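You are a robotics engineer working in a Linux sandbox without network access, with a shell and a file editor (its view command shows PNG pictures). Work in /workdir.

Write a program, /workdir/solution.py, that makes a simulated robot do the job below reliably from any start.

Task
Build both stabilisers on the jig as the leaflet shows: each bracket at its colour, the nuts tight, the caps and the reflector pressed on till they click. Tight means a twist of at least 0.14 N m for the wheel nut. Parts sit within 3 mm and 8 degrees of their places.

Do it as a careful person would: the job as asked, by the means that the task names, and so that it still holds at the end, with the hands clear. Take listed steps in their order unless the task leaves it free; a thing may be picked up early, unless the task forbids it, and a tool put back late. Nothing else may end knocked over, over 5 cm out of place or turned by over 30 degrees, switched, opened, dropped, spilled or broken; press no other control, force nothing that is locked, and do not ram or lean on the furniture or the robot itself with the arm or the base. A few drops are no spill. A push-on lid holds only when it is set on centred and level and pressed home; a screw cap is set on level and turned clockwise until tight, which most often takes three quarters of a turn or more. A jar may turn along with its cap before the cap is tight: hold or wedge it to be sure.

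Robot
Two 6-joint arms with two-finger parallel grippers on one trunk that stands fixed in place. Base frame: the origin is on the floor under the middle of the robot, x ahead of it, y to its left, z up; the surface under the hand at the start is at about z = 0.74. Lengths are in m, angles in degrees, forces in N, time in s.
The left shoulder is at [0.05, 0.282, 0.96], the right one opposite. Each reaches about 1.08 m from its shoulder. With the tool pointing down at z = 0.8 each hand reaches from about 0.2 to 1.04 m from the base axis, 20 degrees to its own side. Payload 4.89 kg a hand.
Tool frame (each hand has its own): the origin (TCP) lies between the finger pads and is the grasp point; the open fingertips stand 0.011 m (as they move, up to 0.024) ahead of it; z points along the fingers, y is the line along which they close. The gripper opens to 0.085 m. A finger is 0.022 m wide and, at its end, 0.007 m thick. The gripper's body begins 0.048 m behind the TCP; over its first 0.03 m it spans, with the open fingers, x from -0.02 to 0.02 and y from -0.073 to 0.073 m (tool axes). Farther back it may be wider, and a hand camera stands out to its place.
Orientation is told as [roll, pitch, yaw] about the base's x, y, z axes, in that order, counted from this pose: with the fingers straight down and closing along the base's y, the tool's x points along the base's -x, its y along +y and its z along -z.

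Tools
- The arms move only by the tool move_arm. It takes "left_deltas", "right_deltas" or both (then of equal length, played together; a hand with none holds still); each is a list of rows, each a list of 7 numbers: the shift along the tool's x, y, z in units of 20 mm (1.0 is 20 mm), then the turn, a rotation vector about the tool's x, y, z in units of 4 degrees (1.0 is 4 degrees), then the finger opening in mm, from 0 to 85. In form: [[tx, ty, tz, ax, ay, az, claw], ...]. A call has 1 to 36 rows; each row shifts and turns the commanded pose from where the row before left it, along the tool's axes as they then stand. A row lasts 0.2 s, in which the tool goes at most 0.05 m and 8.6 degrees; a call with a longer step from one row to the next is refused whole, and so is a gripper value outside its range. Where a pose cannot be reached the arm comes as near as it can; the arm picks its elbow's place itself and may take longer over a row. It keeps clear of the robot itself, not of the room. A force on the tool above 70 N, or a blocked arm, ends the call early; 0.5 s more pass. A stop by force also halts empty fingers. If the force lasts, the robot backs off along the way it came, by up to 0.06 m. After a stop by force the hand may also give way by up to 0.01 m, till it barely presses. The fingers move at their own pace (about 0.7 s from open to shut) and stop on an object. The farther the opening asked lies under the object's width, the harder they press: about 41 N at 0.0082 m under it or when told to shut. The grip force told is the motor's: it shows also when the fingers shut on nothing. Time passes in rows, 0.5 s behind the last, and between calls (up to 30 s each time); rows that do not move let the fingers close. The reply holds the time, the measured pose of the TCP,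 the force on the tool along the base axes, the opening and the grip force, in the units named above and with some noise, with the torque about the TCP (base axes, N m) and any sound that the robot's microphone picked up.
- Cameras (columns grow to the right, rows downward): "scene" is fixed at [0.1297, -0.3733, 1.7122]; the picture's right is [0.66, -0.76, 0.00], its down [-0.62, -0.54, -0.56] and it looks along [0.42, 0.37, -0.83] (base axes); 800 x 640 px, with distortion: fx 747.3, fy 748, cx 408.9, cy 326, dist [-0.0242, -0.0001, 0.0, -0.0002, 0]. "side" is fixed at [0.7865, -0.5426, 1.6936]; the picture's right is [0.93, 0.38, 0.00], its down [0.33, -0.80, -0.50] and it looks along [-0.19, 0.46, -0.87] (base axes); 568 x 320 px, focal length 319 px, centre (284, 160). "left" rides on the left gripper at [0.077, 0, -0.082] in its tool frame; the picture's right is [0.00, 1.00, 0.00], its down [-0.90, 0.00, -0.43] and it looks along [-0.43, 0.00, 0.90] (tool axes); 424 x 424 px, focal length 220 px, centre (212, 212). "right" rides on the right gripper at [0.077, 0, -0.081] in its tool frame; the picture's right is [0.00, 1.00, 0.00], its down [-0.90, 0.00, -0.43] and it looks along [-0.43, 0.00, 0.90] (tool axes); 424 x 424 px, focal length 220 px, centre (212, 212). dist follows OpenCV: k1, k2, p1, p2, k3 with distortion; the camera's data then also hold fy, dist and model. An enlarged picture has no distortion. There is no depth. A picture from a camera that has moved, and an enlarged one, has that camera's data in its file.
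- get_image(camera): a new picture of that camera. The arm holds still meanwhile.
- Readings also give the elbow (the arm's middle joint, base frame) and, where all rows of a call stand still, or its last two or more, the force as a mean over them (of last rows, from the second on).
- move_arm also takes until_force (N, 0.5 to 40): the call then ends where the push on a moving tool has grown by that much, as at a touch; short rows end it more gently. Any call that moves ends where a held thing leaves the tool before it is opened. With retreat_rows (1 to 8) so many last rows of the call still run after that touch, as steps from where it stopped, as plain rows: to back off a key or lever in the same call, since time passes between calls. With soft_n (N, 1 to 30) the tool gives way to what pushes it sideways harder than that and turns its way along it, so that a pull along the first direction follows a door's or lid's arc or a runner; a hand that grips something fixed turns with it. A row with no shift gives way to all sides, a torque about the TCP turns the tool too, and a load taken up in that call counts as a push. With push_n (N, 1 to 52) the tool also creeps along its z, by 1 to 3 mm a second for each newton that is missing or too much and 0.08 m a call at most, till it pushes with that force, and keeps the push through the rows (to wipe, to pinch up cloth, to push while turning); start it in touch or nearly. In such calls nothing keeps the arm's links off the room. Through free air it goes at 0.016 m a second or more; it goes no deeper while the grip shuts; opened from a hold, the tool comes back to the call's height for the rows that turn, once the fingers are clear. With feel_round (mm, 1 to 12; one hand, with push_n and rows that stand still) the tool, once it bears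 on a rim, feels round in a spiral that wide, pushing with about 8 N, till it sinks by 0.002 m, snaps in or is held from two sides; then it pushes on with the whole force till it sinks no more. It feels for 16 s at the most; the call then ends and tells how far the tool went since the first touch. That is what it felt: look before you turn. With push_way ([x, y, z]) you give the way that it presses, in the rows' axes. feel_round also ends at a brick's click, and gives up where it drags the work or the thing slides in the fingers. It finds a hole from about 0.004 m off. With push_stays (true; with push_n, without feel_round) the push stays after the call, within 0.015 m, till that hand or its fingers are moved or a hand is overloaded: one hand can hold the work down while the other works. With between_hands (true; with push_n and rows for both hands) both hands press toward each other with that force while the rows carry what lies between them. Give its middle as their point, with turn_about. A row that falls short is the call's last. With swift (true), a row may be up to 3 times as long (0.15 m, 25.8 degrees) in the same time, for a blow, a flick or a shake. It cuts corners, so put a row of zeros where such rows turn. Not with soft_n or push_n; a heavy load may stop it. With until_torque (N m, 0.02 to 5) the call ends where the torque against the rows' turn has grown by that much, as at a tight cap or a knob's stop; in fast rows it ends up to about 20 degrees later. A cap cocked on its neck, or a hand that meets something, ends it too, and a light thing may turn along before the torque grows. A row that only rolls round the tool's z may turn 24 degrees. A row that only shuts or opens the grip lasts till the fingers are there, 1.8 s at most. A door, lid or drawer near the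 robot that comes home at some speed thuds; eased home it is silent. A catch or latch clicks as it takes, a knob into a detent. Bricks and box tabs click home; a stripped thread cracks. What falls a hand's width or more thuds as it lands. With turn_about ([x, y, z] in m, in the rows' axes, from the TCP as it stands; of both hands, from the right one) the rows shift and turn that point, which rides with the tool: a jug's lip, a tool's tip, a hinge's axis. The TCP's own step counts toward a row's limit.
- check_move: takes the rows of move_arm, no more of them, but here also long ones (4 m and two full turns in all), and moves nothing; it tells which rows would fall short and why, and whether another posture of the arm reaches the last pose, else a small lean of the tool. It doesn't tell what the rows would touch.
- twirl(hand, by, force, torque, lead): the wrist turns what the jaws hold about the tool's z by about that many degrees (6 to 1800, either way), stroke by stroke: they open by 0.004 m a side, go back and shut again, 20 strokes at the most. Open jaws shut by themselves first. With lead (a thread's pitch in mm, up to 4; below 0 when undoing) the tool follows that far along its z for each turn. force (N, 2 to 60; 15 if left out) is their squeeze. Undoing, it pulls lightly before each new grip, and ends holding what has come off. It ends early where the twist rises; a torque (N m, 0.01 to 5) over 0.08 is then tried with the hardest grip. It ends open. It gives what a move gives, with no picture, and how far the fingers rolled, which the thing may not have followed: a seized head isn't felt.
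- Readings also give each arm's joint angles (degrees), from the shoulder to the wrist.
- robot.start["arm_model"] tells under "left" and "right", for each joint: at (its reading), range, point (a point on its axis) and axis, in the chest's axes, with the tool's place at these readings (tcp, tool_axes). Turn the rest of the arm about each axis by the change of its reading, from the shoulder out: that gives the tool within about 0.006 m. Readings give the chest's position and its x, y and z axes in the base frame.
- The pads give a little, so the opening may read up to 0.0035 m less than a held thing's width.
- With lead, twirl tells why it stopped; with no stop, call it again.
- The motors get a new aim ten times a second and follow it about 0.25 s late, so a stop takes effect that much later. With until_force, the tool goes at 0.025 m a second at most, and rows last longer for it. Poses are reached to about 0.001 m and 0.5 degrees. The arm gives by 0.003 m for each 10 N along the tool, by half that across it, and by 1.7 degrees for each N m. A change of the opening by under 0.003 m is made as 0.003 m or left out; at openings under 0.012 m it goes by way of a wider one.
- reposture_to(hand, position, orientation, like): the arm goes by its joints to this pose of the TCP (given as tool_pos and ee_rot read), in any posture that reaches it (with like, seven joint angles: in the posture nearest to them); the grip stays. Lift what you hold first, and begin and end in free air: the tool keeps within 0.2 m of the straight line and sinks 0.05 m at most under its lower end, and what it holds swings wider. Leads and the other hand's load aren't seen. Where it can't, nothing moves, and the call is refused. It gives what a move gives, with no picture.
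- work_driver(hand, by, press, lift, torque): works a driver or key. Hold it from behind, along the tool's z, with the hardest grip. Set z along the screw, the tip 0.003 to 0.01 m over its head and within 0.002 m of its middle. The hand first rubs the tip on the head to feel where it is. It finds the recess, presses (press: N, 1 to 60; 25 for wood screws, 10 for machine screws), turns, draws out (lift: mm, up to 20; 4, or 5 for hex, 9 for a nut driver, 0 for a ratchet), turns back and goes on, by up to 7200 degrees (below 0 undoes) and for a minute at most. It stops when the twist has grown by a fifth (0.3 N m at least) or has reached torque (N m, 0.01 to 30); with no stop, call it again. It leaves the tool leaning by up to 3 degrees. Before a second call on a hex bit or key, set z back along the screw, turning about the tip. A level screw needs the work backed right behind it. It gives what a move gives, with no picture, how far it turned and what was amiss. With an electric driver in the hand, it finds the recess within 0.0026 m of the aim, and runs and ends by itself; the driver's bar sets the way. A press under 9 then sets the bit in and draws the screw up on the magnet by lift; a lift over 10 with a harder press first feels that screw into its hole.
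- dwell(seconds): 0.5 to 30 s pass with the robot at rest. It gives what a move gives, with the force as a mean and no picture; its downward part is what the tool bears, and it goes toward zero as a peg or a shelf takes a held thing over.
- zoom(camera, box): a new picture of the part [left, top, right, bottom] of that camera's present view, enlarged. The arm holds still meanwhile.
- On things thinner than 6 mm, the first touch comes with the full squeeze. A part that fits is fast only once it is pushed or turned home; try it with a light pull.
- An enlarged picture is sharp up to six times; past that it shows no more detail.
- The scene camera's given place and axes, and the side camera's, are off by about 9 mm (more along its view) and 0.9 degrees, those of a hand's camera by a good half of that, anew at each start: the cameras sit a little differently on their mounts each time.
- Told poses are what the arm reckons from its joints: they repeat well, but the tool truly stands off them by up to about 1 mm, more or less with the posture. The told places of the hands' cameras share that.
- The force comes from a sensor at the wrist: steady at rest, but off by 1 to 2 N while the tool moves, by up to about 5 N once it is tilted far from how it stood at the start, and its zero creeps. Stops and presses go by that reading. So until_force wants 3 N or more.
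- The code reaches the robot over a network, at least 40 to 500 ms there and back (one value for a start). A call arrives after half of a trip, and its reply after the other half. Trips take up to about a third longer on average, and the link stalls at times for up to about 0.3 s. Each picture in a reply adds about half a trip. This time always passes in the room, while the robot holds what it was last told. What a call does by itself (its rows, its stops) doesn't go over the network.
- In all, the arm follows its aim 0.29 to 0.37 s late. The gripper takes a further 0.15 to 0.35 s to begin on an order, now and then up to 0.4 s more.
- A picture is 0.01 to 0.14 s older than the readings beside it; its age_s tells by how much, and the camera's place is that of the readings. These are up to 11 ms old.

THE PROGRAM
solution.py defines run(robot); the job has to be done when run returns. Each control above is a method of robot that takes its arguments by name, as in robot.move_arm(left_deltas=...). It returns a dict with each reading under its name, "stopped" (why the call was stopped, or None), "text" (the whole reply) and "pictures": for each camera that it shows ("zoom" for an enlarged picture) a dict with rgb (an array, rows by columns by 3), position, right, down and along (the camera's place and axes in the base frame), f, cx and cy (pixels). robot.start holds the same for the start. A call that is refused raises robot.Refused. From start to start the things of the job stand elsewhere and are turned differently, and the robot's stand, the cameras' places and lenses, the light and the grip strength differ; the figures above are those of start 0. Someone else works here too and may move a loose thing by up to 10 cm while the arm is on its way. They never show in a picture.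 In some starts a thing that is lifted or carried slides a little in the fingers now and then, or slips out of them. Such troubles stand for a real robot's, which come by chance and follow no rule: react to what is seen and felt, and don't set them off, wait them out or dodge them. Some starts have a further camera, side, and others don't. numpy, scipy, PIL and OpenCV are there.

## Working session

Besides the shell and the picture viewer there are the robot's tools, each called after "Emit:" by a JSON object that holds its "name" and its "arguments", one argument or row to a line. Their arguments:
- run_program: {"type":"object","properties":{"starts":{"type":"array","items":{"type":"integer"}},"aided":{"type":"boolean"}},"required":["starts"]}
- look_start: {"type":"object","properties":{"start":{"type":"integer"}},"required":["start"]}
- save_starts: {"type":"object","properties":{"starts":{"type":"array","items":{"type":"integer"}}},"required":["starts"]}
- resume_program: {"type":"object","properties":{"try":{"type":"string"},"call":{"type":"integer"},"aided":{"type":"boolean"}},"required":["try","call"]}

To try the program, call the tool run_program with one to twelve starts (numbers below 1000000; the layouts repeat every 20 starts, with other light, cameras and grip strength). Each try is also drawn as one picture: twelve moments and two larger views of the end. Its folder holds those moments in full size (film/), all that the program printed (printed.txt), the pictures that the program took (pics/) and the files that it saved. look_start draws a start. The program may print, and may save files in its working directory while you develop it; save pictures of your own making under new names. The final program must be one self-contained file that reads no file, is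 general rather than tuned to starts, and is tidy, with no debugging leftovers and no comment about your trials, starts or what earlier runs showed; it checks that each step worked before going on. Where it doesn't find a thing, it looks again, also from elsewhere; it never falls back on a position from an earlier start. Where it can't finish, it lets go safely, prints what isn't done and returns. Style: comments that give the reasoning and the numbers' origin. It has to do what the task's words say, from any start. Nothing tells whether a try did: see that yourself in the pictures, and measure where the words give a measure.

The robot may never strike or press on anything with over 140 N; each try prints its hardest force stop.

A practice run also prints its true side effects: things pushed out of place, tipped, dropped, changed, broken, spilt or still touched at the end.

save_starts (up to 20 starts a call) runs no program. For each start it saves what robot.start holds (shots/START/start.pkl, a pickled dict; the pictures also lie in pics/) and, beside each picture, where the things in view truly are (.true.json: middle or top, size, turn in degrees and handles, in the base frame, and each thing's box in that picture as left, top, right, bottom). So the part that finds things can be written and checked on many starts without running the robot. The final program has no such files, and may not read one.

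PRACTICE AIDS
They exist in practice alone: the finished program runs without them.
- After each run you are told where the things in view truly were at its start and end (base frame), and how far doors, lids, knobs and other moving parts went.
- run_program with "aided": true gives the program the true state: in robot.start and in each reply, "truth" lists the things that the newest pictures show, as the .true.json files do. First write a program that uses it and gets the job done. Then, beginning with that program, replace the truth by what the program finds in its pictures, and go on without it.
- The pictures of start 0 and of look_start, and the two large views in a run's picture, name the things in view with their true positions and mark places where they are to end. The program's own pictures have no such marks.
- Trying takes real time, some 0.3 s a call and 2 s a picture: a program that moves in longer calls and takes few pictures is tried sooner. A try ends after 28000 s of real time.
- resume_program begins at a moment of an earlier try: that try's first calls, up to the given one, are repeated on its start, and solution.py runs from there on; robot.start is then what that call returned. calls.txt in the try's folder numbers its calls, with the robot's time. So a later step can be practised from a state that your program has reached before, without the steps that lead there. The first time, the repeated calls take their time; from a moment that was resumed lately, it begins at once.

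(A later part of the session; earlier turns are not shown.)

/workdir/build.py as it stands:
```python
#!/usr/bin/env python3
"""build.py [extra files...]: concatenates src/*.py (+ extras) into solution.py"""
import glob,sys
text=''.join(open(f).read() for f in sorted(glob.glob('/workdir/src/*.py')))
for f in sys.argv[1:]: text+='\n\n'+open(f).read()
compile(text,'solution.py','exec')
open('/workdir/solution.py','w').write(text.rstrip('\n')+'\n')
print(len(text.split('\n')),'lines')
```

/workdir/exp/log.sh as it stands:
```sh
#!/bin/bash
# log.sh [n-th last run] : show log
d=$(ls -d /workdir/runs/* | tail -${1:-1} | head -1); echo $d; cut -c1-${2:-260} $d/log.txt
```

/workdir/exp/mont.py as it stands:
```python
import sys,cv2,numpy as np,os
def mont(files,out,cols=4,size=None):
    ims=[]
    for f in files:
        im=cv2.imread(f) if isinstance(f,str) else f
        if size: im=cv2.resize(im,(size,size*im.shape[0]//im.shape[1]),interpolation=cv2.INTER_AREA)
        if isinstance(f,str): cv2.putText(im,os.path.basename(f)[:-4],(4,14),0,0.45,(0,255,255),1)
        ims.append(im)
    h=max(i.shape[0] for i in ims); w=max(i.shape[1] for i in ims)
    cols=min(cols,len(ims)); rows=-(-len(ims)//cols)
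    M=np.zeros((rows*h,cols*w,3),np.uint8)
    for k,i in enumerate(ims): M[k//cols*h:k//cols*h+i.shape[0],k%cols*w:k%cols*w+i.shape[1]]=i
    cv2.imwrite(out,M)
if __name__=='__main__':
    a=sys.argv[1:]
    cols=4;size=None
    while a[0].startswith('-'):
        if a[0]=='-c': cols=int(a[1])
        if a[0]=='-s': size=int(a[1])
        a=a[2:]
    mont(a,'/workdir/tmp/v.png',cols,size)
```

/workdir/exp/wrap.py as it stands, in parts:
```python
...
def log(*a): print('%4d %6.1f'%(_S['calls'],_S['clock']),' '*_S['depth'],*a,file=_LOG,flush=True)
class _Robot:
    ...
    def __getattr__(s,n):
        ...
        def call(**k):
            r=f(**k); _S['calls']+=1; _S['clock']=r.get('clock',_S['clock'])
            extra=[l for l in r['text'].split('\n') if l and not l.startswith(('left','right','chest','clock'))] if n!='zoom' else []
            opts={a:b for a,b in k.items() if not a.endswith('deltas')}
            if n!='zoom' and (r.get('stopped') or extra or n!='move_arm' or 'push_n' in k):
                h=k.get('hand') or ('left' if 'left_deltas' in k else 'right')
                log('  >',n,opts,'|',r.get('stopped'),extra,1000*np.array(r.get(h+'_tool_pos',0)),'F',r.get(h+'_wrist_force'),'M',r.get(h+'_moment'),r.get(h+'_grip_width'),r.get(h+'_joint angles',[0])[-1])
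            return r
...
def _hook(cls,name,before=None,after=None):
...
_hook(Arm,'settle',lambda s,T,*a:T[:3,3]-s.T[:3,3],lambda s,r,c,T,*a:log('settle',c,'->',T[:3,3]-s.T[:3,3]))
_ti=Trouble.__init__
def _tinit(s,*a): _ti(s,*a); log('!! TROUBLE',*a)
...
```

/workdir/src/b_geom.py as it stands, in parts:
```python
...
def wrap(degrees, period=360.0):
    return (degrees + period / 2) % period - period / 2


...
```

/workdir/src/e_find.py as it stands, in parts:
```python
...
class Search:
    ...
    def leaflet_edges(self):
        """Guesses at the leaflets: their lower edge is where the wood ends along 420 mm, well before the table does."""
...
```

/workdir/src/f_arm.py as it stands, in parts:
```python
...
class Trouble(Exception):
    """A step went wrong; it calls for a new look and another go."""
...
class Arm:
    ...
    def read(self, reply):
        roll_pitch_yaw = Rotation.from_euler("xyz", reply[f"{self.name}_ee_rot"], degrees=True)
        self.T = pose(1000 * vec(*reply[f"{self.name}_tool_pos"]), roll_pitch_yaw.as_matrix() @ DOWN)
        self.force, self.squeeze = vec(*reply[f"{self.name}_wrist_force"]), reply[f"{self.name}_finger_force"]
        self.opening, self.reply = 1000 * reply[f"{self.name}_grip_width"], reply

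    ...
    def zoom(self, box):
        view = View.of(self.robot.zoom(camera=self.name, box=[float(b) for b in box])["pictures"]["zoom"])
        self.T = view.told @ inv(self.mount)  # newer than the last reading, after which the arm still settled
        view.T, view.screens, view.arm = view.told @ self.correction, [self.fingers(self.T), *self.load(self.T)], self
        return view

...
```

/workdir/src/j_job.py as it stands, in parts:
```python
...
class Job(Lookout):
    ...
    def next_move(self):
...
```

```bash
cd /workdir
cut -c1-230 runs/015_start9/log.txt | grep -v "settle\|measure\|in hand" | head -120
```

```text
   0    0.0  == move: bolt 1  [cp 0] cpu 0 real 0
 104   36.8  stock: short [] weak []
 104   36.8  == move: bolt 1  [cp 104] cpu 32 real 80
 113   78.9  pick bolt left cost 0.01 open 20 [459.16 175.06 816.61] tilt 0 posture [172.95  -7.14]
 120   89.4  == mount left  [cp 120] cpu 33 real 108
 128  101.2    > move_arm {'until_force': 5.0} | stopped in row 12 (left hand): the force on the tool changed by as much as was asked; the commanded pose now lies on the row's line, as far along as the tool got ["stopped in row 12
 128  101.2  lowered: short 0.15 F [0.3 0.3 0.7] at [746.6 115.  856.6] posture [160.52  13.02]
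 134  108.5  == move: bolt -1  [cp 134] cpu 34 real 121
 143  123.0  pick bolt right cost 0.00 open 20 [ 624.34 -174.82  816.3 ] tilt 1 posture [305.18  -4.38]
 150  133.0  == mount right  [cp 150] cpu 36 real 138
 158  143.9    > move_arm {'until_force': 5.0} | stopped in row 8 (right hand): the force on the tool changed by as much as was asked; the commanded pose now lies on the row's line, as far along as the tool got ["stopped in row 8 
 158  143.9  lowered: short 6.75 F [-0.2 -0.8  0.7] at [744.4 -34.8 861.9] posture [127.38  -4.42]
 167  153.6    > move_arm {'until_force': 5.0} | stopped in row 8 (right hand): the force on the tool changed by as much as was asked; the commanded pose now lies on the row's line, as far along as the tool got ["stopped in row 8 
 167  153.6  lowered: short 5.02 F [-0.2 -1.1  0.7] at [744.5 -34.6 860.2] posture [127.68  -4.95]
 176  163.3    > move_arm {'until_force': 5.0} | stopped in row 9 (right hand): the force on the tool changed by as much as was asked; the commanded pose now lies on the row's line, as far along as the tool got ["stopped in row 9 
 176  163.3  lowered: short 4.89 F [-0.2 -1.3  0.4] at [744.5 -34.4 860.1] posture [127.93  -5.  ]
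 177  164.7  !! TROUBLE the bolt won't go on
 177  164.7  == move: bolt -1  [cp 177] cpu 36 real 163
 177  164.7  set down bolt
 179  171.5    > move_arm {'until_force': 4} | stopped in row 14 (right hand): the force on the tool changed by as much as was asked; the commanded pose now lies on the row's line, as far along as the tool got ["stopped in row 14 
 181  175.2  == move: bolt -1 lost ['bolt']  [cp 181] cpu 36 real 170
 181  175.2  find again bolt [457.72 -91.2  739.77] ax[ 0.   -0.13] s0.00 yaw -59.8
 191  183.2  found bolt [456.74 -91.6  740.18] ax[0. 0.] s0.58 yaw 69.0
 191  183.2  == move: bolt -1  [cp 191] cpu 38 real 177
 199  192.8  pick bolt right cost 0.00 open 20 [457.04 -91.24 806.6 ] tilt 0 posture [218.33  -2.37]
 206  202.7  == mount right  [cp 206] cpu 39 real 190
 214  214.8    > move_arm {'until_force': 5.0} | stopped in row 12 (right hand): the force on the tool changed by as much as was asked; the commanded pose now lies on the row's line, as far along as the tool got ["stopped in row 1
 214  214.8  lowered: short -0.12 F [ 0.1 -0.8  0.5] at [745.3 -34.6 854.9] posture [127.95  -4.76]
 220  221.3  == move: green bracket 1  [cp 220] cpu 39 real 205
 229  235.4  pick green bracket left cost 0.36 open 36 [696.2  284.77 782.19] tilt 0 posture [276.1  -82.14]
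 236  244.7  == mount left  [cp 236] cpu 40 real 221
 242  258.3    > move_arm {'until_force': 5.0} | stopped in row 25 (left hand): the force on the tool changed by as much as was asked; the commanded pose now lies on the row's line, as far along as the tool got ["stopped in row 25
 242  258.3  lowered: short 0.21 F [-0.2  0.   0.5] at [677.6 115.2 789.7] posture [237.54  15.63]
 248  265.1  == move: red bracket -1  [cp 248] cpu 40 real 239
 248  265.1  put aside spacer [686.14  -1.24 748.03] ax[-0. -0.] s0.55
 252  274.1  pick spacer left cost 1.39 open 30 [681.43  -0.09 773.32] tilt 1 posture [178.07   8.46]
 259  292.2  set down spacer
 261  297.9    > move_arm {'until_force': 4} | stopped in row 14 (left hand): the force on the tool changed by as much as was asked; the commanded pose now lies on the row's line, as far along as the tool got ["stopped in row 14 (
 263  300.8  == move: red bracket -1 lost ['spacer']  [cp 263] cpu 56 real 279
 263  300.8  find again spacer [478.05 -71.69 738.75] ax[0.1  0.22] s0.00
 274  313.5  found spacer [476.97 -71.65 739.76] ax[0. 0.] s0.52
 274  313.5  == move: red bracket -1  [cp 274] cpu 57 real 289
 282  323.8  pick red bracket right cost 0.55 open 36 [ 732.63 -223.81  781.48] tilt 0 posture [226.27 102.02]
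 289  333.9  == mount right  [cp 289] cpu 57 real 307
 294  347.1  lowered: short 0.14 F [-0.6 -1.3  3.2] at [676.  -35.4 789.2] posture [198.22 -21.2 ]
 300  354.8  == move: spacer 1  [cp 300] cpu 58 real 326
 309  369.2  pick spacer left cost 0.88 open 30 [463.27  37.88 765.38] tilt 0 posture [250.83   5.49]
 316  379.9  == mount left  [cp 316] cpu 61 real 347
 324  393.7  lowered: short -0.55 F [-0.4  0.   1.2] at [744.8 114.4 824.5] posture [170.97  -1.06]
 330  402.2  == move: spacer -1  [cp 330] cpu 61 real 373
 339  416.4  pick spacer right cost 0.88 open 30 [477.28 -71.1  765.89] tilt 2 posture [247.15  -3.25]
 346  426.9  == mount right  [cp 346] cpu 64 real 393
 354  440.7    > move_arm {'until_force': 5.0} | stopped in row 25 (right hand): the force on the tool changed by as much as was asked; the commanded pose now lies on the row's line, as far along as the tool got ["stopped in row 2
 354  440.7  lowered: short -0.11 F [ 0.  -0.3  0.7] at [743.9 -35.  827.2] posture [131.7   -5.18]
 360  449.5  == move: washer 1  [cp 360] cpu 64 real 415
 369  463.8  pick washer left cost 0.00 open 38 [490.03 270.4  778.06] tilt 1 posture [153.53  -1.15]
 376  473.1  == mount left  [cp 376] cpu 66 real 437
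 384  487.4  lowered: short -1.18 F [-0.8  0.1  3.3] at [745.  114.7 833.1] posture [167.58  -1.15]
 390  495.4  == move: washer -1  [cp 390] cpu 66 real 464
 399  509.3  pick washer right cost 0.00 open 38 [ 572.83 -173.69  778.58] tilt 2 posture [274.4    1.75]
 406  518.6  == mount right  [cp 406] cpu 68 real 485
 414  532.3    > move_arm {'until_force': 5.0} | stopped in row 22 (right hand): the force on the tool changed by as much as was asked; the commanded pose now lies on the row's line, as far along as the tool got ["stopped in row 2
 414  532.3  lowered: short 0.24 F [-0.2 -0.3  0.9] at [745.4 -35.  832.6] posture [134.88  -4.02]
 420  539.5  == move: bush 1  [cp 420] cpu 68 real 513
 429  553.0  pick bush left cost 0.00 open 25 [584.22 197.22 776.47] tilt 0 posture [267.94  -0.65]
 436  561.9  == mount left  [cp 436] cpu 70 real 530
 442  573.0  lowered: short -0.99 F [-1.3  0.2  3.8] at [744.9 115.2 850.4] posture [163.54  -0.92]
 448  580.4  == move: bush -1  [cp 448] cpu 70 real 556
 457  594.5  pick bush right cost 0.00 open 25 [ 425.94 -230.06  777.9 ] tilt 1 posture [107.23   0.64]
 464  603.4  == mount right  [cp 464] cpu 71 real 573
 469  614.2  lowered: short 0.30 F [-1.6 -1.1  4.1] at [745.2 -34.8 852.5] posture [121.53  -4.71]
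 475  622.1  == move: wheel 1  [cp 475] cpu 72 real 600
 484  634.8  pick wheel left cost 0.36 open 42 [839.69 341.2  786.02] tilt 0 posture [141.67   6.37]
 491  643.9  == mount left  [cp 491] cpu 73 real 615
 499  657.8  lowered: short -0.34 F [-0.2 -0.2  2.4] at [745.3 115.4 861.3] posture [164.24  -1.21]
 505  665.1  == move: wheel -1  [cp 505] cpu 73 real 637
 514  681.9  pick wheel right cost 0.36 open 42 [ 880.22 -341.73  786.46] tilt 0 posture [100.47  -5.27]
 521  690.9  == mount right  [cp 521] cpu 75 real 655
 527  703.9    > move_arm {'until_force': 5.0} | stopped in row 17 (right hand): the force on the tool changed by as much as was asked; the commanded pose now lies on the row's line, as far along as the tool got ["stopped in row 1
 527  703.9  lowered: short 0.68 F [-1.2 -0.6  1.5] at [743.8 -35.6 859.4] posture [127.5   -5.02]
 533  712.6  == move: washer 1  [cp 533] cpu 75 real 690
 542  725.7  pick washer left cost 0.00 open 38 [409.98 191.16 778.38] tilt 1 posture [116.83  -3.72]
 549  735.7  == mount left  [cp 549] cpu 77 real 708
 557  747.2    > move_arm {'until_force': 5.0} | stopped in row 13 (left hand): the force on the tool changed by as much as was asked; the commanded pose now lies on the row's line, as far along as the tool got ["stopped in row 13
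 557  747.2  lowered: short 0.83 F [-0.2 -0.3  0.1] at [744.4 115.3 867.2] posture [159.63  -1.15]
 563  753.2  == move: washer -1  [cp 563] cpu 77 real 738
 572  766.8  pick washer right cost 0.00 open 38 [ 623.69 -274.88  778.23] tilt 1 posture [286.    -2.26]
 579  775.9  == mount right  [cp 579] cpu 78 real 756
 587  787.9    > move_arm {'until_force': 5.0} | stopped in row 13 (right hand): the force on the tool changed by as much as was asked; the commanded pose now lies on the row's line, as far along as the tool got ["stopped in row 1
 587  787.9  lowered: short 0.96 F [-0.6 -1.   2. ] at [745.  -35.3 867.2] posture [125.01  -4.55]
 593  794.2  == move: nut 1  [cp 593] cpu 79 real 789
 602  807.6  pick nut left cost 0.61 open 27 [425.18 239.2  783.89] tilt 0 posture [101.87 -11.1 ]
 609  816.1  == mount left  [cp 609] cpu 80 real 803
 617  827.1    > move_arm {'until_force': 5.0} | stopped in row 9 (left hand): the force on the tool changed by as much as was asked; the commanded pose now lies on the row's line, as far along as the tool got ["stopped in row 9 (
 617  827.1  lowered: short 9.05 F [-0.5 -0.5  0.7] at [744.5 115.6 881.2] posture [158.72  -1.38]
 617  827.1  == screw  [cp 617] cpu 80 real 817
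 617  827.1  Traceback (most recent call last):
  File "solution.py", line 1950, in run
    job.work(); _save(job,'end, to do %d'%len(job.to_do()))
    ~~~~~~~~^^
  File "solution.py", line 1865, in work
    self.next_move()
    ~~~~~~~~~~~~~~^^
  File "solution.py", line 1899, in g
    r=f(s,*a,**k)
  File "solution.py", line 1858, in next_move
    self.advance(self.to_do()[0])
    ~~~~~~~~~~~~^^^^^^^^^^^^^^^^^
  File "solution.py", line 1796, in advance
    self.mount(plan.arm, step)
    ~~~~~~~~~~^^^^^^^^^^^^^^^^
  File "solution.py", line 1899, in g
    r=f(s,*a,**k)
  File "solution.py", line 1831, in mount
    self.screw_on(arm)
    ~~~~~~~~~~~~~^^^^^
  File "solution.py", line 1899, in g
    r=f(s,*a,**k)
  File "solution.py", line 1842, in screw_on
    raise SystemExit
```

```bash
cd /workdir && cut -c1-260 runs/015_start4/log.txt | grep -B5 -A1 TROUBLE | head -70
```

```text
 109   67.6  measure jig [745.56  39.35 741.18] ax[ 0.01 -0.  ] s0.63 yaw 0.0 moved [ 0.03 -0.5   1.18] 
 113   71.3  measure bolt [542.75 248.14 750.3 ] ax[-0.14  0.19] s0.76 yaw 126.3 moved [ 0.44 -0.46  0.17] 
 113   71.3  pick bolt left cost 0.00 open 20 [543.01 248.29 816.83] tilt 0 posture [217.63  -4.37]
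 120   81.3  in hand [12.59 -0.13 64.98] lean [ 0.03 14.5 ] s0.39 moved 17.66 w 9.6
 120   81.3  == mount left  [cp 120] cpu 29 real 100
 122   84.5  !! TROUBLE can't make out the bolt in the fingers
 122   84.5  == move: bolt 1  [cp 122] cpu 29 real 103
--
 407  499.4  measure washer [744.57 -34.55 810.55] ax[-0.13 -0.13] s0.81 moved [-0.45 -0.52  0.07] 
 407  499.4  == move: bush 1  [cp 407] cpu 55 real 457
 412  510.2  measure bolt [746.41 115.47 789.43] ax[ 1.12 -0.08] s0.64 yaw -59.7 moved [0.21 0.62 0.01] 
 416  513.8  measure bush [509.42 115.72 739.82] ax[0.63 0.1 ] s0.67 moved [ 0.68 -0.05 -0.22] 
 416  513.8  pick bush left cost 0.00 open 25 [509.51 115.3  777.04] tilt 1 posture [242.3    6.96]
 420  519.9  !! TROUBLE the bush or something beside it was in the fingers' way
 420  519.9  == move: bush 1 lost ['bush']  [cp 420] cpu 57 real 470
--
 430  527.5  found bush [508.71 115.94 740.02] ax[-0. -0.] s0.65
 430  527.5  == move: bush 1  [cp 430] cpu 58 real 477
 434  533.4  measure bolt [746.31 114.68 789.75] ax[0.41 0.02] s0.78 yaw -59.7 moved [-0.1  -0.79  0.32] 
 438  537.9  measure bush [509.62 115.36 739.62] ax[0.83 0.23] s0.63 moved [ 0.91 -0.58 -0.4 ] 
 438  537.9  pick bush left cost 0.00 open 25 [509.82 114.8  776.88] tilt 1 posture [243.8  -1.6]
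 442  544.2  !! TROUBLE the bush or something beside it was in the fingers' way
 442  544.2  == move: bush 1 lost ['bush']  [cp 442] cpu 59 real 488
--
 452  552.3  found bush [508.78 115.75 739.86] ax[-0. -0.] s0.66
 452  552.3  == move: bush 1  [cp 452] cpu 60 real 496
 456  558.1  measure bolt [746.44 115.23 789.69] ax[ 0.88 -0.01] s0.68 yaw -59.7 moved [ 0.13  0.54 -0.06] 
 460  562.6  measure bush [509.52 115.05 739.58] ax[-0.02  0.24] s0.68 moved [ 0.74 -0.71 -0.29] 
 460  562.6  pick bush left cost 0.00 open 25 [509.71 115.05 776.79] tilt 0 posture [241.47   2.36]
 464  569.3  !! TROUBLE the bush or something beside it was in the fingers' way
 464  569.3  == move: bush 1 lost ['bush']  [cp 464] cpu 61 real 507
--
 474  577.1  found bush [508.84 115.81 739.82] ax[0. 0.] s0.66
 474  577.1  == move: bush 1  [cp 474] cpu 62 real 514
 478  583.1  measure bolt [746.17 114.17 789.66] ax[0.04 0.13] s0.76 yaw -59.7 moved [-0.27 -1.06 -0.02] 
 482  587.6  measure bush [509.48 114.94 739.51] ax[0.13 0.21] s0.68 moved [ 0.64 -0.87 -0.32] 
 482  587.6  pick bush left cost 0.00 open 25 [509.65 114.85 776.72] tilt 0 posture [241.79  -6.97]
 486  594.3  !! TROUBLE the bush or something beside it was in the fingers' way
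 486  594.3  == move: bush 1 lost ['bush']  [cp 486] cpu 64 real 525
--
 555  686.6  measure bush [744.17 -34.12 813.34] ax[0.21 0.22] s0.71 moved [-0.7   0.14  0.74] 
 555  686.6  == move: wheel 1  [cp 555] cpu 68 real 622
 560  696.9  measure bush [746.33 114.53 813.9 ] ax[0.45 0.01] s0.67 moved [-0.05  0.23 -0.22] 
 564  702.8  measure wheel [838.96 385.24 740.39] ax[0.14 0.06] s0.77 moved [ 0.91 -0.35  0.41] 
 564  702.8  pick wheel left cost 0.36 open 42 [839.01 385.13 786.57] tilt 0 posture [144.91  -0.31]
 568  708.1  !! TROUBLE the wheel or something beside it was in the fingers' way
 568  708.1  == move: wheel 1 lost ['wheel']  [cp 568] cpu 69 real 635
--
 578  717.7  found wheel [838.3  385.35 739.78] ax[ 0. -0.] s0.74
 578  717.7  == move: wheel 1  [cp 578] cpu 71 real 642
 582  723.0  measure bush [746.4  114.47 813.81] ax[0.39 0.02] s0.77 moved [ 0.07 -0.05 -0.1 ] 
 586  727.9  measure wheel [839.01 385.43 740.5 ] ax[-0.    0.03] s0.76 moved [0.71 0.09 0.72] 
 586  727.9  pick wheel left cost 0.36 open 42 [839.04 385.44 786.68] tilt 0 posture [145.03   1.12]
 590  733.8  !! TROUBLE the wheel or something beside it was in the fingers' way
 590  733.8  == move: wheel 1 lost ['wheel']  [cp 590] cpu 72 real 653
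--
 600  741.6  found wheel [838.46 385.35 739.99] ax[ 0. -0.] s0.72
 600  741.6  == move: wheel 1  [cp 600] cpu 73 real 660
 604  746.9  measure bush [746.34 114.41 814.44] ax[0.32 0.04] s0.72 moved [-0.06 -0.06  0.64] 
 608  750.9  measure wheel [839.05 385.43 740.43] ax[ 0.11 -0.03] s0.71 moved [0.59 0.08 0.45] 
 608  750.9  pick wheel left cost 0.36 open 42 [839.02 385.35 786.61] tilt 0 posture [145.31  -0.51]
 612  756.2  !! TROUBLE the wheel or something beside it was in the fingers' way
 612  756.2  == move: wheel 1 lost ['wheel']  [cp 612] cpu 74 real 670
--
 622  763.9  found wheel [838.2  385.45 739.89] ax[0. 0.] s0.73
 622  763.9  == move: wheel 1  [cp 622] cpu 76 real 678
 626  769.8  measure bush [746.49 114.5  814.69] ax[-0.1   0.33] s0.72 moved [0.15 0.08 0.25] 
 630  774.5  measure wheel [839.18 385.24 740.22] ax[0.02 0.01] s0.73 moved [ 0.97 -0.21  0.33] 
 630  774.5  pick wheel left cost 0.36 open 42 [839.18 385.23 786.39] tilt 0 posture [145.01  -6.11]
 634  779.9  !! TROUBLE the wheel or something beside it was in the fingers' way
```

```bash
cd /workdir && python3 - <<'E'
p='/workdir/exp/wrap.py'; s=open(p).read()
s=s.replace("_ti=Trouble.__init__","""VERBOSE=os.path.exists('/workdir/tmp/verbose')
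if VERBOSE: _hook(Arm,'play',lambda s,poses,*a,**k:poses[-1][:3,3]-s.aim[:3,3],lambda s,r,c,poses,*a,**k:log('    play',s.name,len(poses),'by',c,'T-goal',s.T[:3,3]-poses[-1][:3,3],'T-aim',s.T[:3,3]-s.aim[:3,3],'n',s.aim_readings,'F',s.force,k))
_ti=Trouble.__init__""")
s=s.replace("""r.get('stopped'),extra,1000""","""(r.get('stopped') or '')[:14]+(r.get('stopped') or '').split(':',1)[-1][:34],[l for l in extra if not l.startswith('stopped in row') or 'as much as was asked' not in l],1000""")
open(p,'w').write(s)
E
touch tmp/verbose; echo '["/workdir/runs/015_start4",407]' > tmp/resume.json
cat > tmp/x.py <<'E'
def resumed(job):
    for i in range(3):
        try: job.next_move()
        except Trouble: pass
    raise SystemExit
E
python3 build.py exp/wrap.py tmp/x.py; sed -n 400,422p runs/015_start4/calls.txt | cut -c1-200
```

```text
1962 lines
400 486.4 s move_arm
401 491.7 s move_arm
402 493.5 s move_arm
403 496.6 s move_arm
404 498.0 s move_arm
405 498.1 s zoom
406 499.4 s move_arm
407 499.5 s zoom
408 503.7 s move_arm
409 507.9 s move_arm
410 508.0 s zoom
411 510.2 s move_arm
412 510.3 s zoom
413 512.4 s move_arm
414 512.5 s zoom
415 513.8 s move_arm
416 513.9 s zoom
417 515.6 s move_arm
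418 515.6 s zoom
419 518.4 s move_arm
420 519.9 s move_arm
421 521.9 s move_arm
422 521.9 s zoom
```

Emit:
{"name": "resume_program", "arguments": {
  "try": "015_start4",
  "call": 407
}}

```text
start 4: the program ran to its end; ended at 583 s after 57 calls; force stops 0; side effects: none; picture: runs/016_start4/film.png
truly, at the start (base frame, m): wheel bolt middle [0.542, 0.249, 0.785], turned -82.0 degrees; green-banded bracket middle [0.678, 0.284, 0.77], turned -175.0 degrees; thick spacer middle [0.784, 0.245, 0.746], turned -12.0 degrees; wheel washer middle [0.529, 0.348, 0.759], turned -82.0 degrees; brass bush middle [0.509, 0.116, 0.755], turned 49.0 degrees; stabiliser wheel middle [0.839, 0.385, 0.755], turned 14.0 degrees; wheel washer middle [0.491, 0.242, 0.759], turned -82.0 degrees; wheel bolt middle [0.611, -0.125, 0.785], turned -97.0 degrees; red-banded bracket middle [0.689, -0.174, 0.77], turned 3.0 degrees; thick spacer middle [0.521, -0.054, 0.746], turned 139.0 degrees; wheel washer middle [0.599, -0.225, 0.759], turned -97.0 degrees; brass bush middle [0.736, -0.314, 0.755], turned -35.0 degrees; stabiliser wheel middle [0.85, -0.3, 0.755], turned -48.0 degrees; wheel washer middle [0.56, -0.119, 0.759], turned -97.0 degrees; wheel nut middle [0.484, 0.291, 0.763], turned -82.0 degrees; hub cap middle [0.58, 0.455, 0.754], turned -99.0 degrees
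truly, at the end (base frame, m): wheel bolt middle [0.745, -0.035, 0.824], turned -91.0 degrees; green-banded bracket middle [0.675, 0.115, 0.778], turned -90.0 degrees; thick spacer middle [0.746, 0.115, 0.806], turned -18.0 degrees; wheel washer middle [0.529, 0.348, 0.759], turned -82.0 degrees; brass bush middle [0.479, 0.072, 0.755], turned 35.0 degrees; stabiliser wheel middle [0.839, 0.385, 0.755], turned 14.0 degrees; wheel washer middle [0.746, 0.115, 0.813], turned -90.0 degrees; wheel bolt middle [0.746, 0.115, 0.824], turned -90.0 degrees; red-banded bracket middle [0.675, -0.035, 0.778], turned -90.0 degrees; thick spacer middle [0.745, -0.035, 0.806], turned 120.0 degrees; wheel washer middle [0.599, -0.225, 0.759], turned -97.0 degrees; brass bush middle [0.736, -0.314, 0.755], turned -35.0 degrees; stabiliser wheel middle [0.85, -0.3, 0.755], turned -48.0 degrees; wheel washer middle [0.745, -0.035, 0.813], turned -105.0 degrees; wheel nut middle [0.484, 0.291, 0.763], turned -82.0 degrees; hub cap middle [0.58, 0.455, 0.754], turned -99.0 degrees
```

```bash
cd /workdir && bash exp/log.sh | head -60
```

```text
/workdir/runs/016_start4
 407    0.0  == move: bush 1  [cp 407] cpu 1 real 314
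 408  504.5      play right 13 by [-436.26 -381.68  123.26] T-goal [-0.8 -0.5  0.3] T-aim [-0.6  -0.38  0.23] n 4 F [ 0.3  0.1 -0.2] {}
 409  508.9      play left 12 by [ 438.21 -301.01  -89.18] T-goal [-1.21 -1.59  3.68] T-aim [-1.21 -1.59  3.68] n 6 F [-0.8 -0.6  0.1] {}
 411  510.3      play left 3 by [ -28.48 -106.25    0.  ] T-goal [-1.93 -1.64  3.58] T-aim [-1.93 -1.64  3.58] n 6 F [-1.   0.   0.1] {}
 412  510.3  measure bolt [746.15 114.27 789.25] ax[0.08 0.12] s0.79 yaw -59.7 moved [-0.05 -0.58 -0.16] 
 413  512.6      play left 6 by [-210.49  111.04  -88.39] T-goal [-0.94 -0.17  3.17] T-aim [-0.94 -0.17  3.17] n 6 F [-1.2 -1.2  0.1] {}
 415  514.0      play left 3 by [ -25.   -107.12    0.  ] T-goal [-1.53 -0.75  3.07] T-aim [-1.53 -0.75  3.07] n 6 F [-0.8 -0.2 -0.4] {}
 416  514.0  measure bush [509.35 115.12 739.53] ax[-0.26  0.25] s0.74 moved [ 0.61 -0.64 -0.51] 
 416  514.0  pick bush left cost 0.00 open 25 [509.53 115.28 776.74] tilt 0 posture [240.64   6.45]
 417  517.0      play left 3 by [-54.65  68.9  -42.51] T-goal [-0.18 -1.05  1.68] T-aim [-0.18 -1.05  1.68] n 6 F [-0.8 -0.5  0.1] {}
 419  519.8      play left 10 by [ -0.04  -0.17 -33.28] T-goal [-0.43 -0.78  1.86] T-aim [-0.43 -0.78  1.86] n 6 F [-0.9 -0.8  0.6] {'until_force': 5.0}
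 420  521.4      play left 1 by [0. 0. 0.] T-goal [-0.43 -0.78  1.86] T-aim [-0.43 -0.78  1.86] n 6 F [-1.  -0.9  0.2] {}
 421  522.9      play left 4 by [ 0.  0. 10.] T-goal [-0.63 -0.78  1.36] T-aim [-0.63 -0.78  1.36] n 6 F [-1.3 -1.3 -0.3] {'until_force': 15}
 422  524.2      play left 3 by [ 0.  0. 25.] T-goal [-0.33 -0.48  1.86] T-aim [-0.33 -0.48  1.86] n 6 F [-0.7  0.4  0.4] {}
 423  524.2  in hand [ 0.43  0.09 39.23] lean [-0.23  0.19] s0.48 moved 0.57 w 14.9
 423  524.2  == mount left  [cp 423] cpu 3 real 330
 424  527.0      play left 9 by [237.07  -1.14  98.74] T-goal [-1.01 -1.84  2.82] T-aim [-1.01 -1.84  2.82] n 6 F [-1.1  0.   0.4] {}
 425  527.0  in hand [ 1.02  0.05 39.48] lean [-0.29 -0.05] s0.58 moved 0.72 w 14.9
 426  528.6      play left 2 by [ 0.74 -0.13 -6.75] T-goal [-1.05 -2.41  2.56] T-aim [-1.05 -2.41  2.56] n 6 F [-1.4 -0.5  0.4] {}
 427  529.5      play left 1 by [ 0.  0. -2.] T-goal [-1.05 -2.21  2.46] T-aim [-1.05 -2.21  2.46] n 6 F [-1.3 -0.7  0.5] {'until_force': 5.0}
 428  530.4      play left 1 by [ 1.05  1.5  -1.5 ] T-goal [-1.   -1.81  3.06] T-aim [-1.   -1.81  3.06] n 6 F [-1.  -0.1 -0.5] {'until_force': 8}
 429  531.3      play left 1 by [-0.05  0.31 -1.5 ] T-goal [-0.85 -2.03  2.46] T-aim [-0.85 -2.03  2.46] n 6 F [-1.3 -0.5 -0.1] {'until_force': 8}
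 430  532.2      play left 1 by [-0.15  0.21  0.54] T-goal [-0.9  -2.34  2.83] T-aim [-0.9  -2.34  2.83] n 6 F [-0.8 -0.7 -0.2] {'until_force': 8}
 430  532.2  settle [ 1.05  2.21 -2.46] -> [ 0.05  0.31 -0.36]
 431  536.7    > move_arm {'until_force': 5.0} | stopped in row the force on the tool changed by  [] [746.5 113.9 855.5] F [-2.1, 0.1, 0.7] M [0.14, -0.12, 0.01] 0.0149 -2.1
 431  536.7      play left 21 by [  0.     0.   -50.76] T-goal [-1.7  -2.14  6.99] T-aim [0. 0. 0.] n 0 F [-2.1  0.1  0.7] {'until_force': 5.0}
 431  536.7  lowered: short 2.16 F [-2.1  0.1  0.7] at [746.5 113.9 855.5] posture [162.91  -2.06]
 432  539.6      play left 11 by [ 0.    0.   53.24] T-goal [ 0.6   0.4  -0.54] T-aim [ 0.6   0.4  -0.54] n 0 F [-0.7 -1.1  0.7] {'until_force': 15}
 433  540.5      play left 1 by [0.85 0.11 2.  ] T-goal [ 0.25 -0.41 -0.44] T-aim [0. 0. 0.] n 1 F [-0.2 -0.6  0.4] {}
 434  540.5  in hand [ 1.03  0.08 39.53] lean [-0.16 -0.36] s0.54 moved 0.16 w 14.9
 435  541.8      play left 2 by [-0.06  0.25 -6.52] T-goal [ 0.86  0.25 -0.08] T-aim [ 0.43  0.12 -0.04] n 2 F [-1.3 -0.3  0.5] {}
 436  542.7      play left 1 by [ 0.  0. -2.] T-goal [ 0.63  0.02 -0.04] T-aim [ 0.63  0.02 -0.04] n 2 F [-0.6 -0.5  0.3] {'until_force': 5.0}
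 437  543.6      play left 1 by [-1.06 -0.15  0.08] T-goal [ 0.19  0.57 -0.11] T-aim [ 0.19  0.57 -0.11] n 2 F [ 0.  -0.2  0.5] {'until_force': 8}
 438  544.6      play left 1 by [ 0.44 -0.55  0.08] T-goal [ 0.15  0.32 -0.49] T-aim [ 0.15  0.32 -0.49] n 2 F [-0.4 -0.2  0.8] {'until_force': 8}
 439  545.5      play left 1 by [0.04 0.25 0.38] T-goal [0.21 0.17 0.14] T-aim [0.21 0.17 0.14] n 2 F [-0.5 -0.6  1.2] {'until_force': 8}
 439  545.5  settle [-1.06 -0.15  0.08] -> [-0.06  0.15 -0.62]
 440  550.4    > move_arm {'until_force': 5.0} | stopped in row the force on the tool changed by  [] [746.6 114.2 855.4] F [-0.4, -0.2, 1.4] M [0.01, 0.01, 0.01] 0.0149 -1.5
 440  550.4      play left 21 by [  0.     0.   -51.02] T-goal [-0.79  0.67  4.16] T-aim [0. 0. 0.] n 0 F [-0.4 -0.2  1.4] {'until_force': 5.0}
 440  550.4  lowered: short 2.02 F [-0.4 -0.2  1.4] at [746.6 114.2 855.4] posture [161.49  -1.52]
 441  553.3      play left 11 by [ 0.    0.   53.38] T-goal [ 0.8  -0.1   0.22] T-aim [ 0.8  -0.1   0.22] n 0 F [-0.6 -0.7 -0.6] {'until_force': 15}
 442  554.2      play left 1 by [ 0.94 -0.35  2.  ] T-goal [0.96 0.05 0.32] T-aim [0. 0. 0.] n 1 F [-1.1  0.  -0.7] {}
 443  554.2  in hand [ 0.99  0.02 39.62] lean [-0.1  -1.04] s0.52 moved 0.34 w 14.9
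 444  555.5      play left 2 by [-0.55 -0.15 -7.25] T-goal [ 0.25 -0.15  0.15] T-aim [ 0.12 -0.07  0.07] n 2 F [-0.2 -0.6 -0.1] {}
 445  556.4      play left 1 by [ 0.  0. -2.] T-goal [ 0.22 -0.07 -0.13] T-aim [ 0.22 -0.07 -0.13] n 2 F [-0.7 -0.5  0.7] {'until_force': 5.0}
 446  557.3      play left 1 by [-0.35  0.15  0.05] T-goal [-0.83  0.08 -0.28] T-aim [-0.83  0.08 -0.28] n 2 F [-0.6 -0.5  1. ] {'until_force': 8}
 447  558.2      play left 1 by [ 1.05 -0.15  0.15] T-goal [-0.28 -0.07 -0.53] T-aim [-0.28 -0.07 -0.53] n 2 F [-0.7 -0.4  0.4] {'until_force': 8}
 448  559.1      play left 1 by [-0.55  0.15  0.25] T-goal [ 0.26 -0.41  0.02] T-aim [ 0.26 -0.41  0.02] n 2 F [-1.1 -0.8  0.6] {'until_force': 8}
 448  559.1  settle [-0.35  0.15  0.05] -> [-0.55  0.35 -0.55]
 449  563.9    > move_arm {'until_force': 5.0} | stopped in row the force on the tool changed by  [] [747.5 113.6 855.8] F [-1.2, 0.2, 0.6] M [-0.02, -0.1, 0.02] 0.0149 -2.0
 449  563.9      play left 21 by [  0.     0.   -50.95] T-goal [-0.74 -0.21  4.36] T-aim [0. 0. 0.] n 0 F [-1.2  0.2  0.6] {'until_force': 5.0}
 449  563.9  lowered: short 2.35 F [-1.2  0.2  0.6] at [747.5 113.6 855.8] posture [157.17  -1.98]
 450  566.8      play left 11 by [ 0.    0.   53.05] T-goal [ 0.5   0.1  -0.25] T-aim [ 0.5   0.1  -0.25] n 0 F [-0.8 -0.5  0.2] {'until_force': 15}
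 450  566.8  !! TROUBLE the bush won't go on
 450  566.8  == move: bush 1  [cp 450] cpu 3 real 396
 450  566.8  set down bush
 451  569.6      play left 9 by [-268.01  -41.92  -99.25] T-goal [-0.09 -0.28 -0.1 ] T-aim [0. 0. 0.] n 1 F [-0.1  0.1 -0.3] {}
 452  572.5    > move_arm {'until_force': 4} | stopped in row the force on the tool changed by  [] [480.1  71.2 781.8] F [-0.7, 0.2, 0.2] M [-0.06, -0.11, 0.01] 0.0149 -4.5
 452  572.5      play left 14 by [  0.   0. -34.] T-goal [ 0.7 -0.2  6.3] T-aim [0. 0. 0.] n 0 F [-0.7  0.2  0.2] {'until_force': 4}
 453  573.9      play left 1 by [0. 0. 0.] T-goal [0. 0. 0.] T-aim [0. 0. 0.] n 1 F [-0.7  0.1  0.3] {}
```

```bash
cd /workdir && sed -n 1,30p runs/015_start9/log.txt | cut -c1-170 | grep -v "^.*> move" | tail -22; grep -n "in hand" runs/015_start4/log.txt | cut -c1-120 | head -30; ls runs/015_start4/pics | head -3; ls runs/015_start4/pics/*.png | sed -n '103,112p'
```

```text
 113   78.9  measure bolt [459.2 175.3 750.1] ax[ 0.2  -0.03] s0.66 yaw 97.9 moved [ 0.5   0.2  -0.11] 
 113   78.9  pick bolt left cost 0.01 open 20 [459.16 175.06 816.61] tilt 0 posture [172.95  -7.14]
 120   89.4  in hand [ 1.26  0.05 67.62] lean [ 0.04 -0.53] s0.60 moved 0.30 w 9.5
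 120   89.4  == mount left  [cp 120] cpu 33 real 108
 122   92.8  in hand [ 1.42  0.04 67.65] lean [ 0.02 -0.42] s0.56 moved 0.20 w 9.5
 127   97.8  settle [-1.39  0.16 -0.25] -> [ 0.41  0.36 -0.35]
 128  101.2  lowered: short 0.15 F [0.3 0.3 0.7] at [746.6 115.  856.6] posture [160.52  13.02]
 134  108.5  measure bolt [744.57 116.29 789.16] ax[0.69 0.17] s0.53 yaw 120.1 moved [-0.43  1.04  0.34] 
 134  108.5  == move: bolt -1  [cp 134] cpu 34 real 121
 139  118.7  measure jig [744.99  40.27 740.65] ax[-0.03 -0.  ] s0.59 yaw 0.0 moved [-0.08  0.02  0.23] 
 143  123.0  measure bolt [ 624.26 -175.53  749.78] ax[-0.61  0.05] s0.60 yaw -68.2 moved [ 0.27 -0.98  0.26] 
 143  123.0  pick bolt right cost 0.00 open 20 [ 624.34 -174.82  816.3 ] tilt 1 posture [305.18  -4.38]
 150  133.0  in hand [-0.68 -0.32 66.04] lean [0.27 0.03] s0.54 moved 0.34 w 9.5
 150  133.0  == mount right  [cp 150] cpu 36 real 138
 152  136.8  in hand [-0.79 -0.14 66.07] lean [ 0.19 -0.02] s0.51 moved 0.25 w 9.5
 157  141.8  settle [ 0.23 -0.55  0.25] -> [ 0.03 -0.45 -0.35]
 158  143.9  lowered: short 6.75 F [-0.2 -0.8  0.7] at [744.4 -34.8 861.9] posture [127.38  -4.42]
 161  146.2  in hand [-0.87 -0.09 66.1 ] lean [ 0.12 -0.07] s0.51 moved 0.16 w 9.5
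 166  151.3  settle [0.2  0.38 0.58] -> [-0.   -0.32 -0.02]
 167  153.6  lowered: short 5.02 F [-0.2 -1.1  0.7] at [744.5 -34.6 860.2] posture [127.68  -4.95]
 170  155.9  in hand [-0.83 -0.04 66.13] lean [ 0.03 -0.02] s0.54 moved 0.14 w 9.5
 175  160.9  settle [ 0.27 -0.88  0.01] -> [ 0.17 -0.78 -0.69]
7: 120   81.3  in hand [12.59 -0.13 64.98] lean [ 0.03 14.5 ] s0.39 moved 17.66 w 9.6
20: 151  122.7  in hand [-0.84 -0.15 65.58] lean [ 0.13 -0.16] s0.62 moved 0.23 w 9.6
22: 153  125.8  in hand [-0.8  -0.17 65.54] lean [ 0.12 -0.09] s0.62 moved 0.09 w 9.6
26: 162  135.0  in hand [-0.75 -0.2  65.52] lean [ 0.13 -0.03] s0.64 moved 0.10 w 9.6
34: 185  165.0  in hand [47.46  0.61 48.86] lean [-0.7  63.37] s0.72 moved 1.33 w 9.6
44: 215  206.2  in hand [-0.31  0.17 65.66] lean [-0.06 -0.34] s0.68 moved 0.74 w 9.6
46: 217  209.9  in hand [-0.29  0.19 65.66] lean [-0.1  -0.29] s0.61 moved 0.07 w 9.6
55: 245  249.6  in hand [-66.22   0.79  -6.3 ] lean [-0.29  0.27] s0.81 moved 1.99 w 26.0
57: 247  253.8  in hand [-66.07   0.62  -6.5 ] lean [-0.2   0.23] s0.80 moved 0.40 w 26.0
66: 275  296.6  in hand [-67.46  -0.18  -5.68] lean [-0.2   0.52] s0.81 moved 0.41 w 26.0
68: 277  300.9  in hand [-67.42  -0.01  -5.86] lean [-0.16  0.52] s0.77 moved 0.27 w 26.0
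77: 305  342.5  in hand [ 0.76 -0.12 25.26] lean [0.25 0.05] s0.70 moved 0.34 w 20.0
79: 307  345.3  in hand [ 0.8  -0.14 25.32] lean [0.24 0.22] s0.70 moved 0.13 w 20.0
88: 335  390.8  in hand [-0.66  0.09 26.18] lean [-0.11  0.13] s0.75 moved 0.39 w 19.2
90: 337  393.6  in hand [-0.67  0.1  26.22] lean [-0.11  0.  ] s0.66 moved 0.09 w 19.2
99: 363  434.6  in hand [ 0.1   0.09 21.22] lean [0.06 0.16] s0.68 moved 0.31 w 26.8
101: 365  437.6  in hand [ 0.1  -0.07 21.24] lean [0.07 0.31] s0.73 moved 0.21 w 26.8
109: 393  478.6  in hand [-0.7   0.1  20.02] lean [ 0.19 -0.13] s0.72 moved 0.39 w 28.1
111: 395  481.5  in hand [-0.92  0.16 20.  ] lean [0.18 0.09] s0.75 moved 0.31 w 28.1
152: 511  619.8  in hand [-0.68 -0.06 44.4 ] lean [ 0.01 -1.5 ] s0.70 moved 6.42 w 14.9
154: 513  623.3  in hand [-0.72 -0.12 44.45] lean [ 0.   -1.53] s0.72 moved 0.10 w 14.9
162: 541  664.0  in hand [-0.88  0.08 36.41] lean [-0.04 -0.53] s0.68 moved 0.58 w 14.9
164: 543  667.9  in hand [-1.07  0.11 36.42] lean [-0.1  -0.88] s0.71 moved 0.31 w 14.9
000_left.json
000_left.png
000_right.json
runs/015_start4/pics/147_zoom.png
runs/015_start4/pics/149_zoom.png
runs/015_start4/pics/152_zoom.png
runs/015_start4/pics/154_zoom.png
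runs/015_start4/pics/156_zoom.png
runs/015_start4/pics/158_zoom.png
runs/015_start4/pics/161_zoom.png
runs/015_start4/pics/167_zoom.png
runs/015_start4/pics/169_zoom.png
runs/015_start4/pics/180_zoom.png
```

```bash
cd /workdir && sed -n 4,44p runs/015_start4/log.txt | cut -c1-150 | grep -v "> move\|settle"; cd runs/015_start4/pics; ls 1[12]*.png 18*.png; python3 ../../../exp/mont.py -c 4 -s 300 115_zoom.png 120_zoom.png 122_zoom.png 185_zoom.png
```

```text
 109   67.6  measure jig [745.56  39.35 741.18] ax[ 0.01 -0.  ] s0.63 yaw 0.0 moved [ 0.03 -0.5   1.18] 
 113   71.3  measure bolt [542.75 248.14 750.3 ] ax[-0.14  0.19] s0.76 yaw 126.3 moved [ 0.44 -0.46  0.17] 
 113   71.3  pick bolt left cost 0.00 open 20 [543.01 248.29 816.83] tilt 0 posture [217.63  -4.37]
 120   81.3  in hand [12.59 -0.13 64.98] lean [ 0.03 14.5 ] s0.39 moved 17.66 w 9.6
 120   81.3  == mount left  [cp 120] cpu 29 real 100
 122   84.5  !! TROUBLE can't make out the bolt in the fingers
 122   84.5  == move: bolt 1  [cp 122] cpu 29 real 103
 122   84.5  set down bolt
 126   93.4  == move: bolt 1 lost ['bolt']  [cp 126] cpu 30 real 110
 126   93.4  find again bolt [418.55  32.62 760.44] ax[-0.02 -0.11] s0.00 yaw 89.9
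 136  101.4  found bolt [411.25  47.24 748.59] ax[82.2  43.64] s0.48 yaw -146.7
 136  101.4  == move: bolt 1  [cp 136] cpu 33 real 118
 140  108.7  measure jig [745.54  39.73 740.94] ax[0.02 0.  ] s0.64 yaw 0.0 moved [-0.02  0.37 -0.24] 
 144  112.6  measure bolt [ 611.93 -125.88  750.02] ax[ 0.54 -0.15] s0.71 yaw -69.5 moved [ 0.23 -1.13 -0.16] 
 144  112.6  pick bolt left cost 0.01 open 20 [ 611.76 -126.51  816.53] tilt 1 posture [143.57  10.42]
 151  122.7  in hand [-0.84 -0.15 65.58] lean [ 0.13 -0.16] s0.62 moved 0.23 w 9.6
 151  122.7  == mount left  [cp 151] cpu 34 real 133
 153  125.8  in hand [-0.8  -0.17 65.54] lean [ 0.12 -0.09] s0.62 moved 0.09 w 9.6
 159  132.7  lowered: short 6.49 F [-0.2 -0.1  0.9] at [744.4 114.9 861.4] posture [162.93  -1.83]
 162  135.0  in hand [-0.75 -0.2  65.52] lean [ 0.13 -0.03] s0.64 moved 0.10 w 9.6
 168  143.0  lowered: short -0.39 F [-1.9 -0.9  4.3] at [745.7 115.  854.5] posture [164.38  -1.74]
 174  149.9  measure bolt [746.31 114.79 789.43] ax[0.18 0.04] s0.70 yaw -59.7 moved [0.83 0.08 0.06] 
 174  149.9  == move: bolt -1  [cp 174] cpu 35 real 153
 174  149.9  put aside bolt [411.25  47.24 748.59] ax[82.2  43.64] s0.48 yaw -146.7
 178  155.6  measure bolt [410.83  45.16 749.14] ax[82.25 44.24] s0.55 yaw -145.9 moved [-0.42 -2.09  0.55] 
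 178  155.6  pick bolt left cost 2.51 open 20 [441.23 -11.34 768.28] tilt 30 posture [220.66 -19.35]
 185  165.0  in hand [47.46  0.61 48.86] lean [-0.7  63.37] s0.72 moved 1.33 w 9.6
 185  165.0  set down bolt
 189  174.4  == move: bolt -1 lost ['bolt']  [cp 189] cpu 38 real 172
 189  174.4  find again bolt [413.25  14.67 742.11] ax[4.38 7.6 ] s0.00 yaw -179.7
 199  182.7  found bolt [413.34  14.67 739.72] ax[0. 0.] s0.65 yaw 62.7
 199  182.7  == move: bolt -1  [cp 199] cpu 39 real 178
 204  192.5  measure jig [744.75  41.32 739.85] ax[ 0.03 -0.01] s0.64 yaw -0.0 moved [-0.79  1.6  -1.09] 
 208  196.5  measure bolt [412.48  16.07 739.79] ax[0.25 0.13] s0.50 yaw 61.3 moved [-0.86  1.39  0.08] 
 208  196.5  pick bolt right cost 0.01 open 20 [412.62  15.78 806.29] tilt 0 posture [262.32  -5.77]
 215  206.2  in hand [-0.31  0.17 65.66] lean [-0.06 -0.34] s0.68 moved 0.74 w 9.6
110_zoom.png
114_zoom.png
117_zoom.png
119_zoom.png
121_zoom.png
124_zoom.png
180_zoom.png[ WARN:0@0.017] global loadsave.cpp:275 findDecoder imread_('115_zoom.png'): can't open/read file: check file path/integrity
Traceback (most recent call last):
  File "/workdir/runs/015_start4/pics/../../../exp/mont.py", line 21, in <module>
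    mont(a,'/workdir/tmp/v.png',cols,size)
    ~~~~^^^^^^^^^^^^^^^^^^^^^^^^^^^^^^^^^^
  File "/workdir/runs/015_start4/pics/../../../exp/mont.py", line 6, in mont
    if size: im=cv2.resize(im,(size,size*im.shape[0]//im.shape[1]),interpolation=cv2.INTER_AREA)
                                         ^^^^^^^^
AttributeError: 'NoneType' object has no attribute 'shape'
```

```bash
cd /workdir && cat > exp/pic.py <<'E'
"""pic.py folder call... : montage of the zooms at these calls"""
import sys,glob,os
sys.path.insert(0,'/workdir/exp')
from mont import mont
def pics(folder):
    calls=[int(l.split()[0]) for l in open(folder+'/calls.txt') if l.split()[-1]=='zoom']
    files=sorted(glob.glob(folder+'/pics/*zoom.png'),key=lambda f:int(os.path.basename(f).split('_')[0]))
    return dict(zip(calls[len(calls)-len(files):],files))
if __name__=='__main__':
    P=pics(glob.glob('/workdir/runs/'+sys.argv[1]+'*')[0]); mont([P[int(c)] for c in sys.argv[2:]],'/workdir/tmp/v.png',4,300)
E
grep -c zoom runs/015_start4/calls.txt; ls runs/015_start4/pics/*zoom.png | wc -l;  ls runs/015_start4/pics/ | sort -n | sed -n '9,14p;$p'; python3 exp/pic.py 015_start4 115 120 122 185
```

```text
310
310
003_zoom.json
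003_zoom.png
004_zoom.json
004_zoom.png
005_zoom.json
005_zoom.png
761_zoom.png
```

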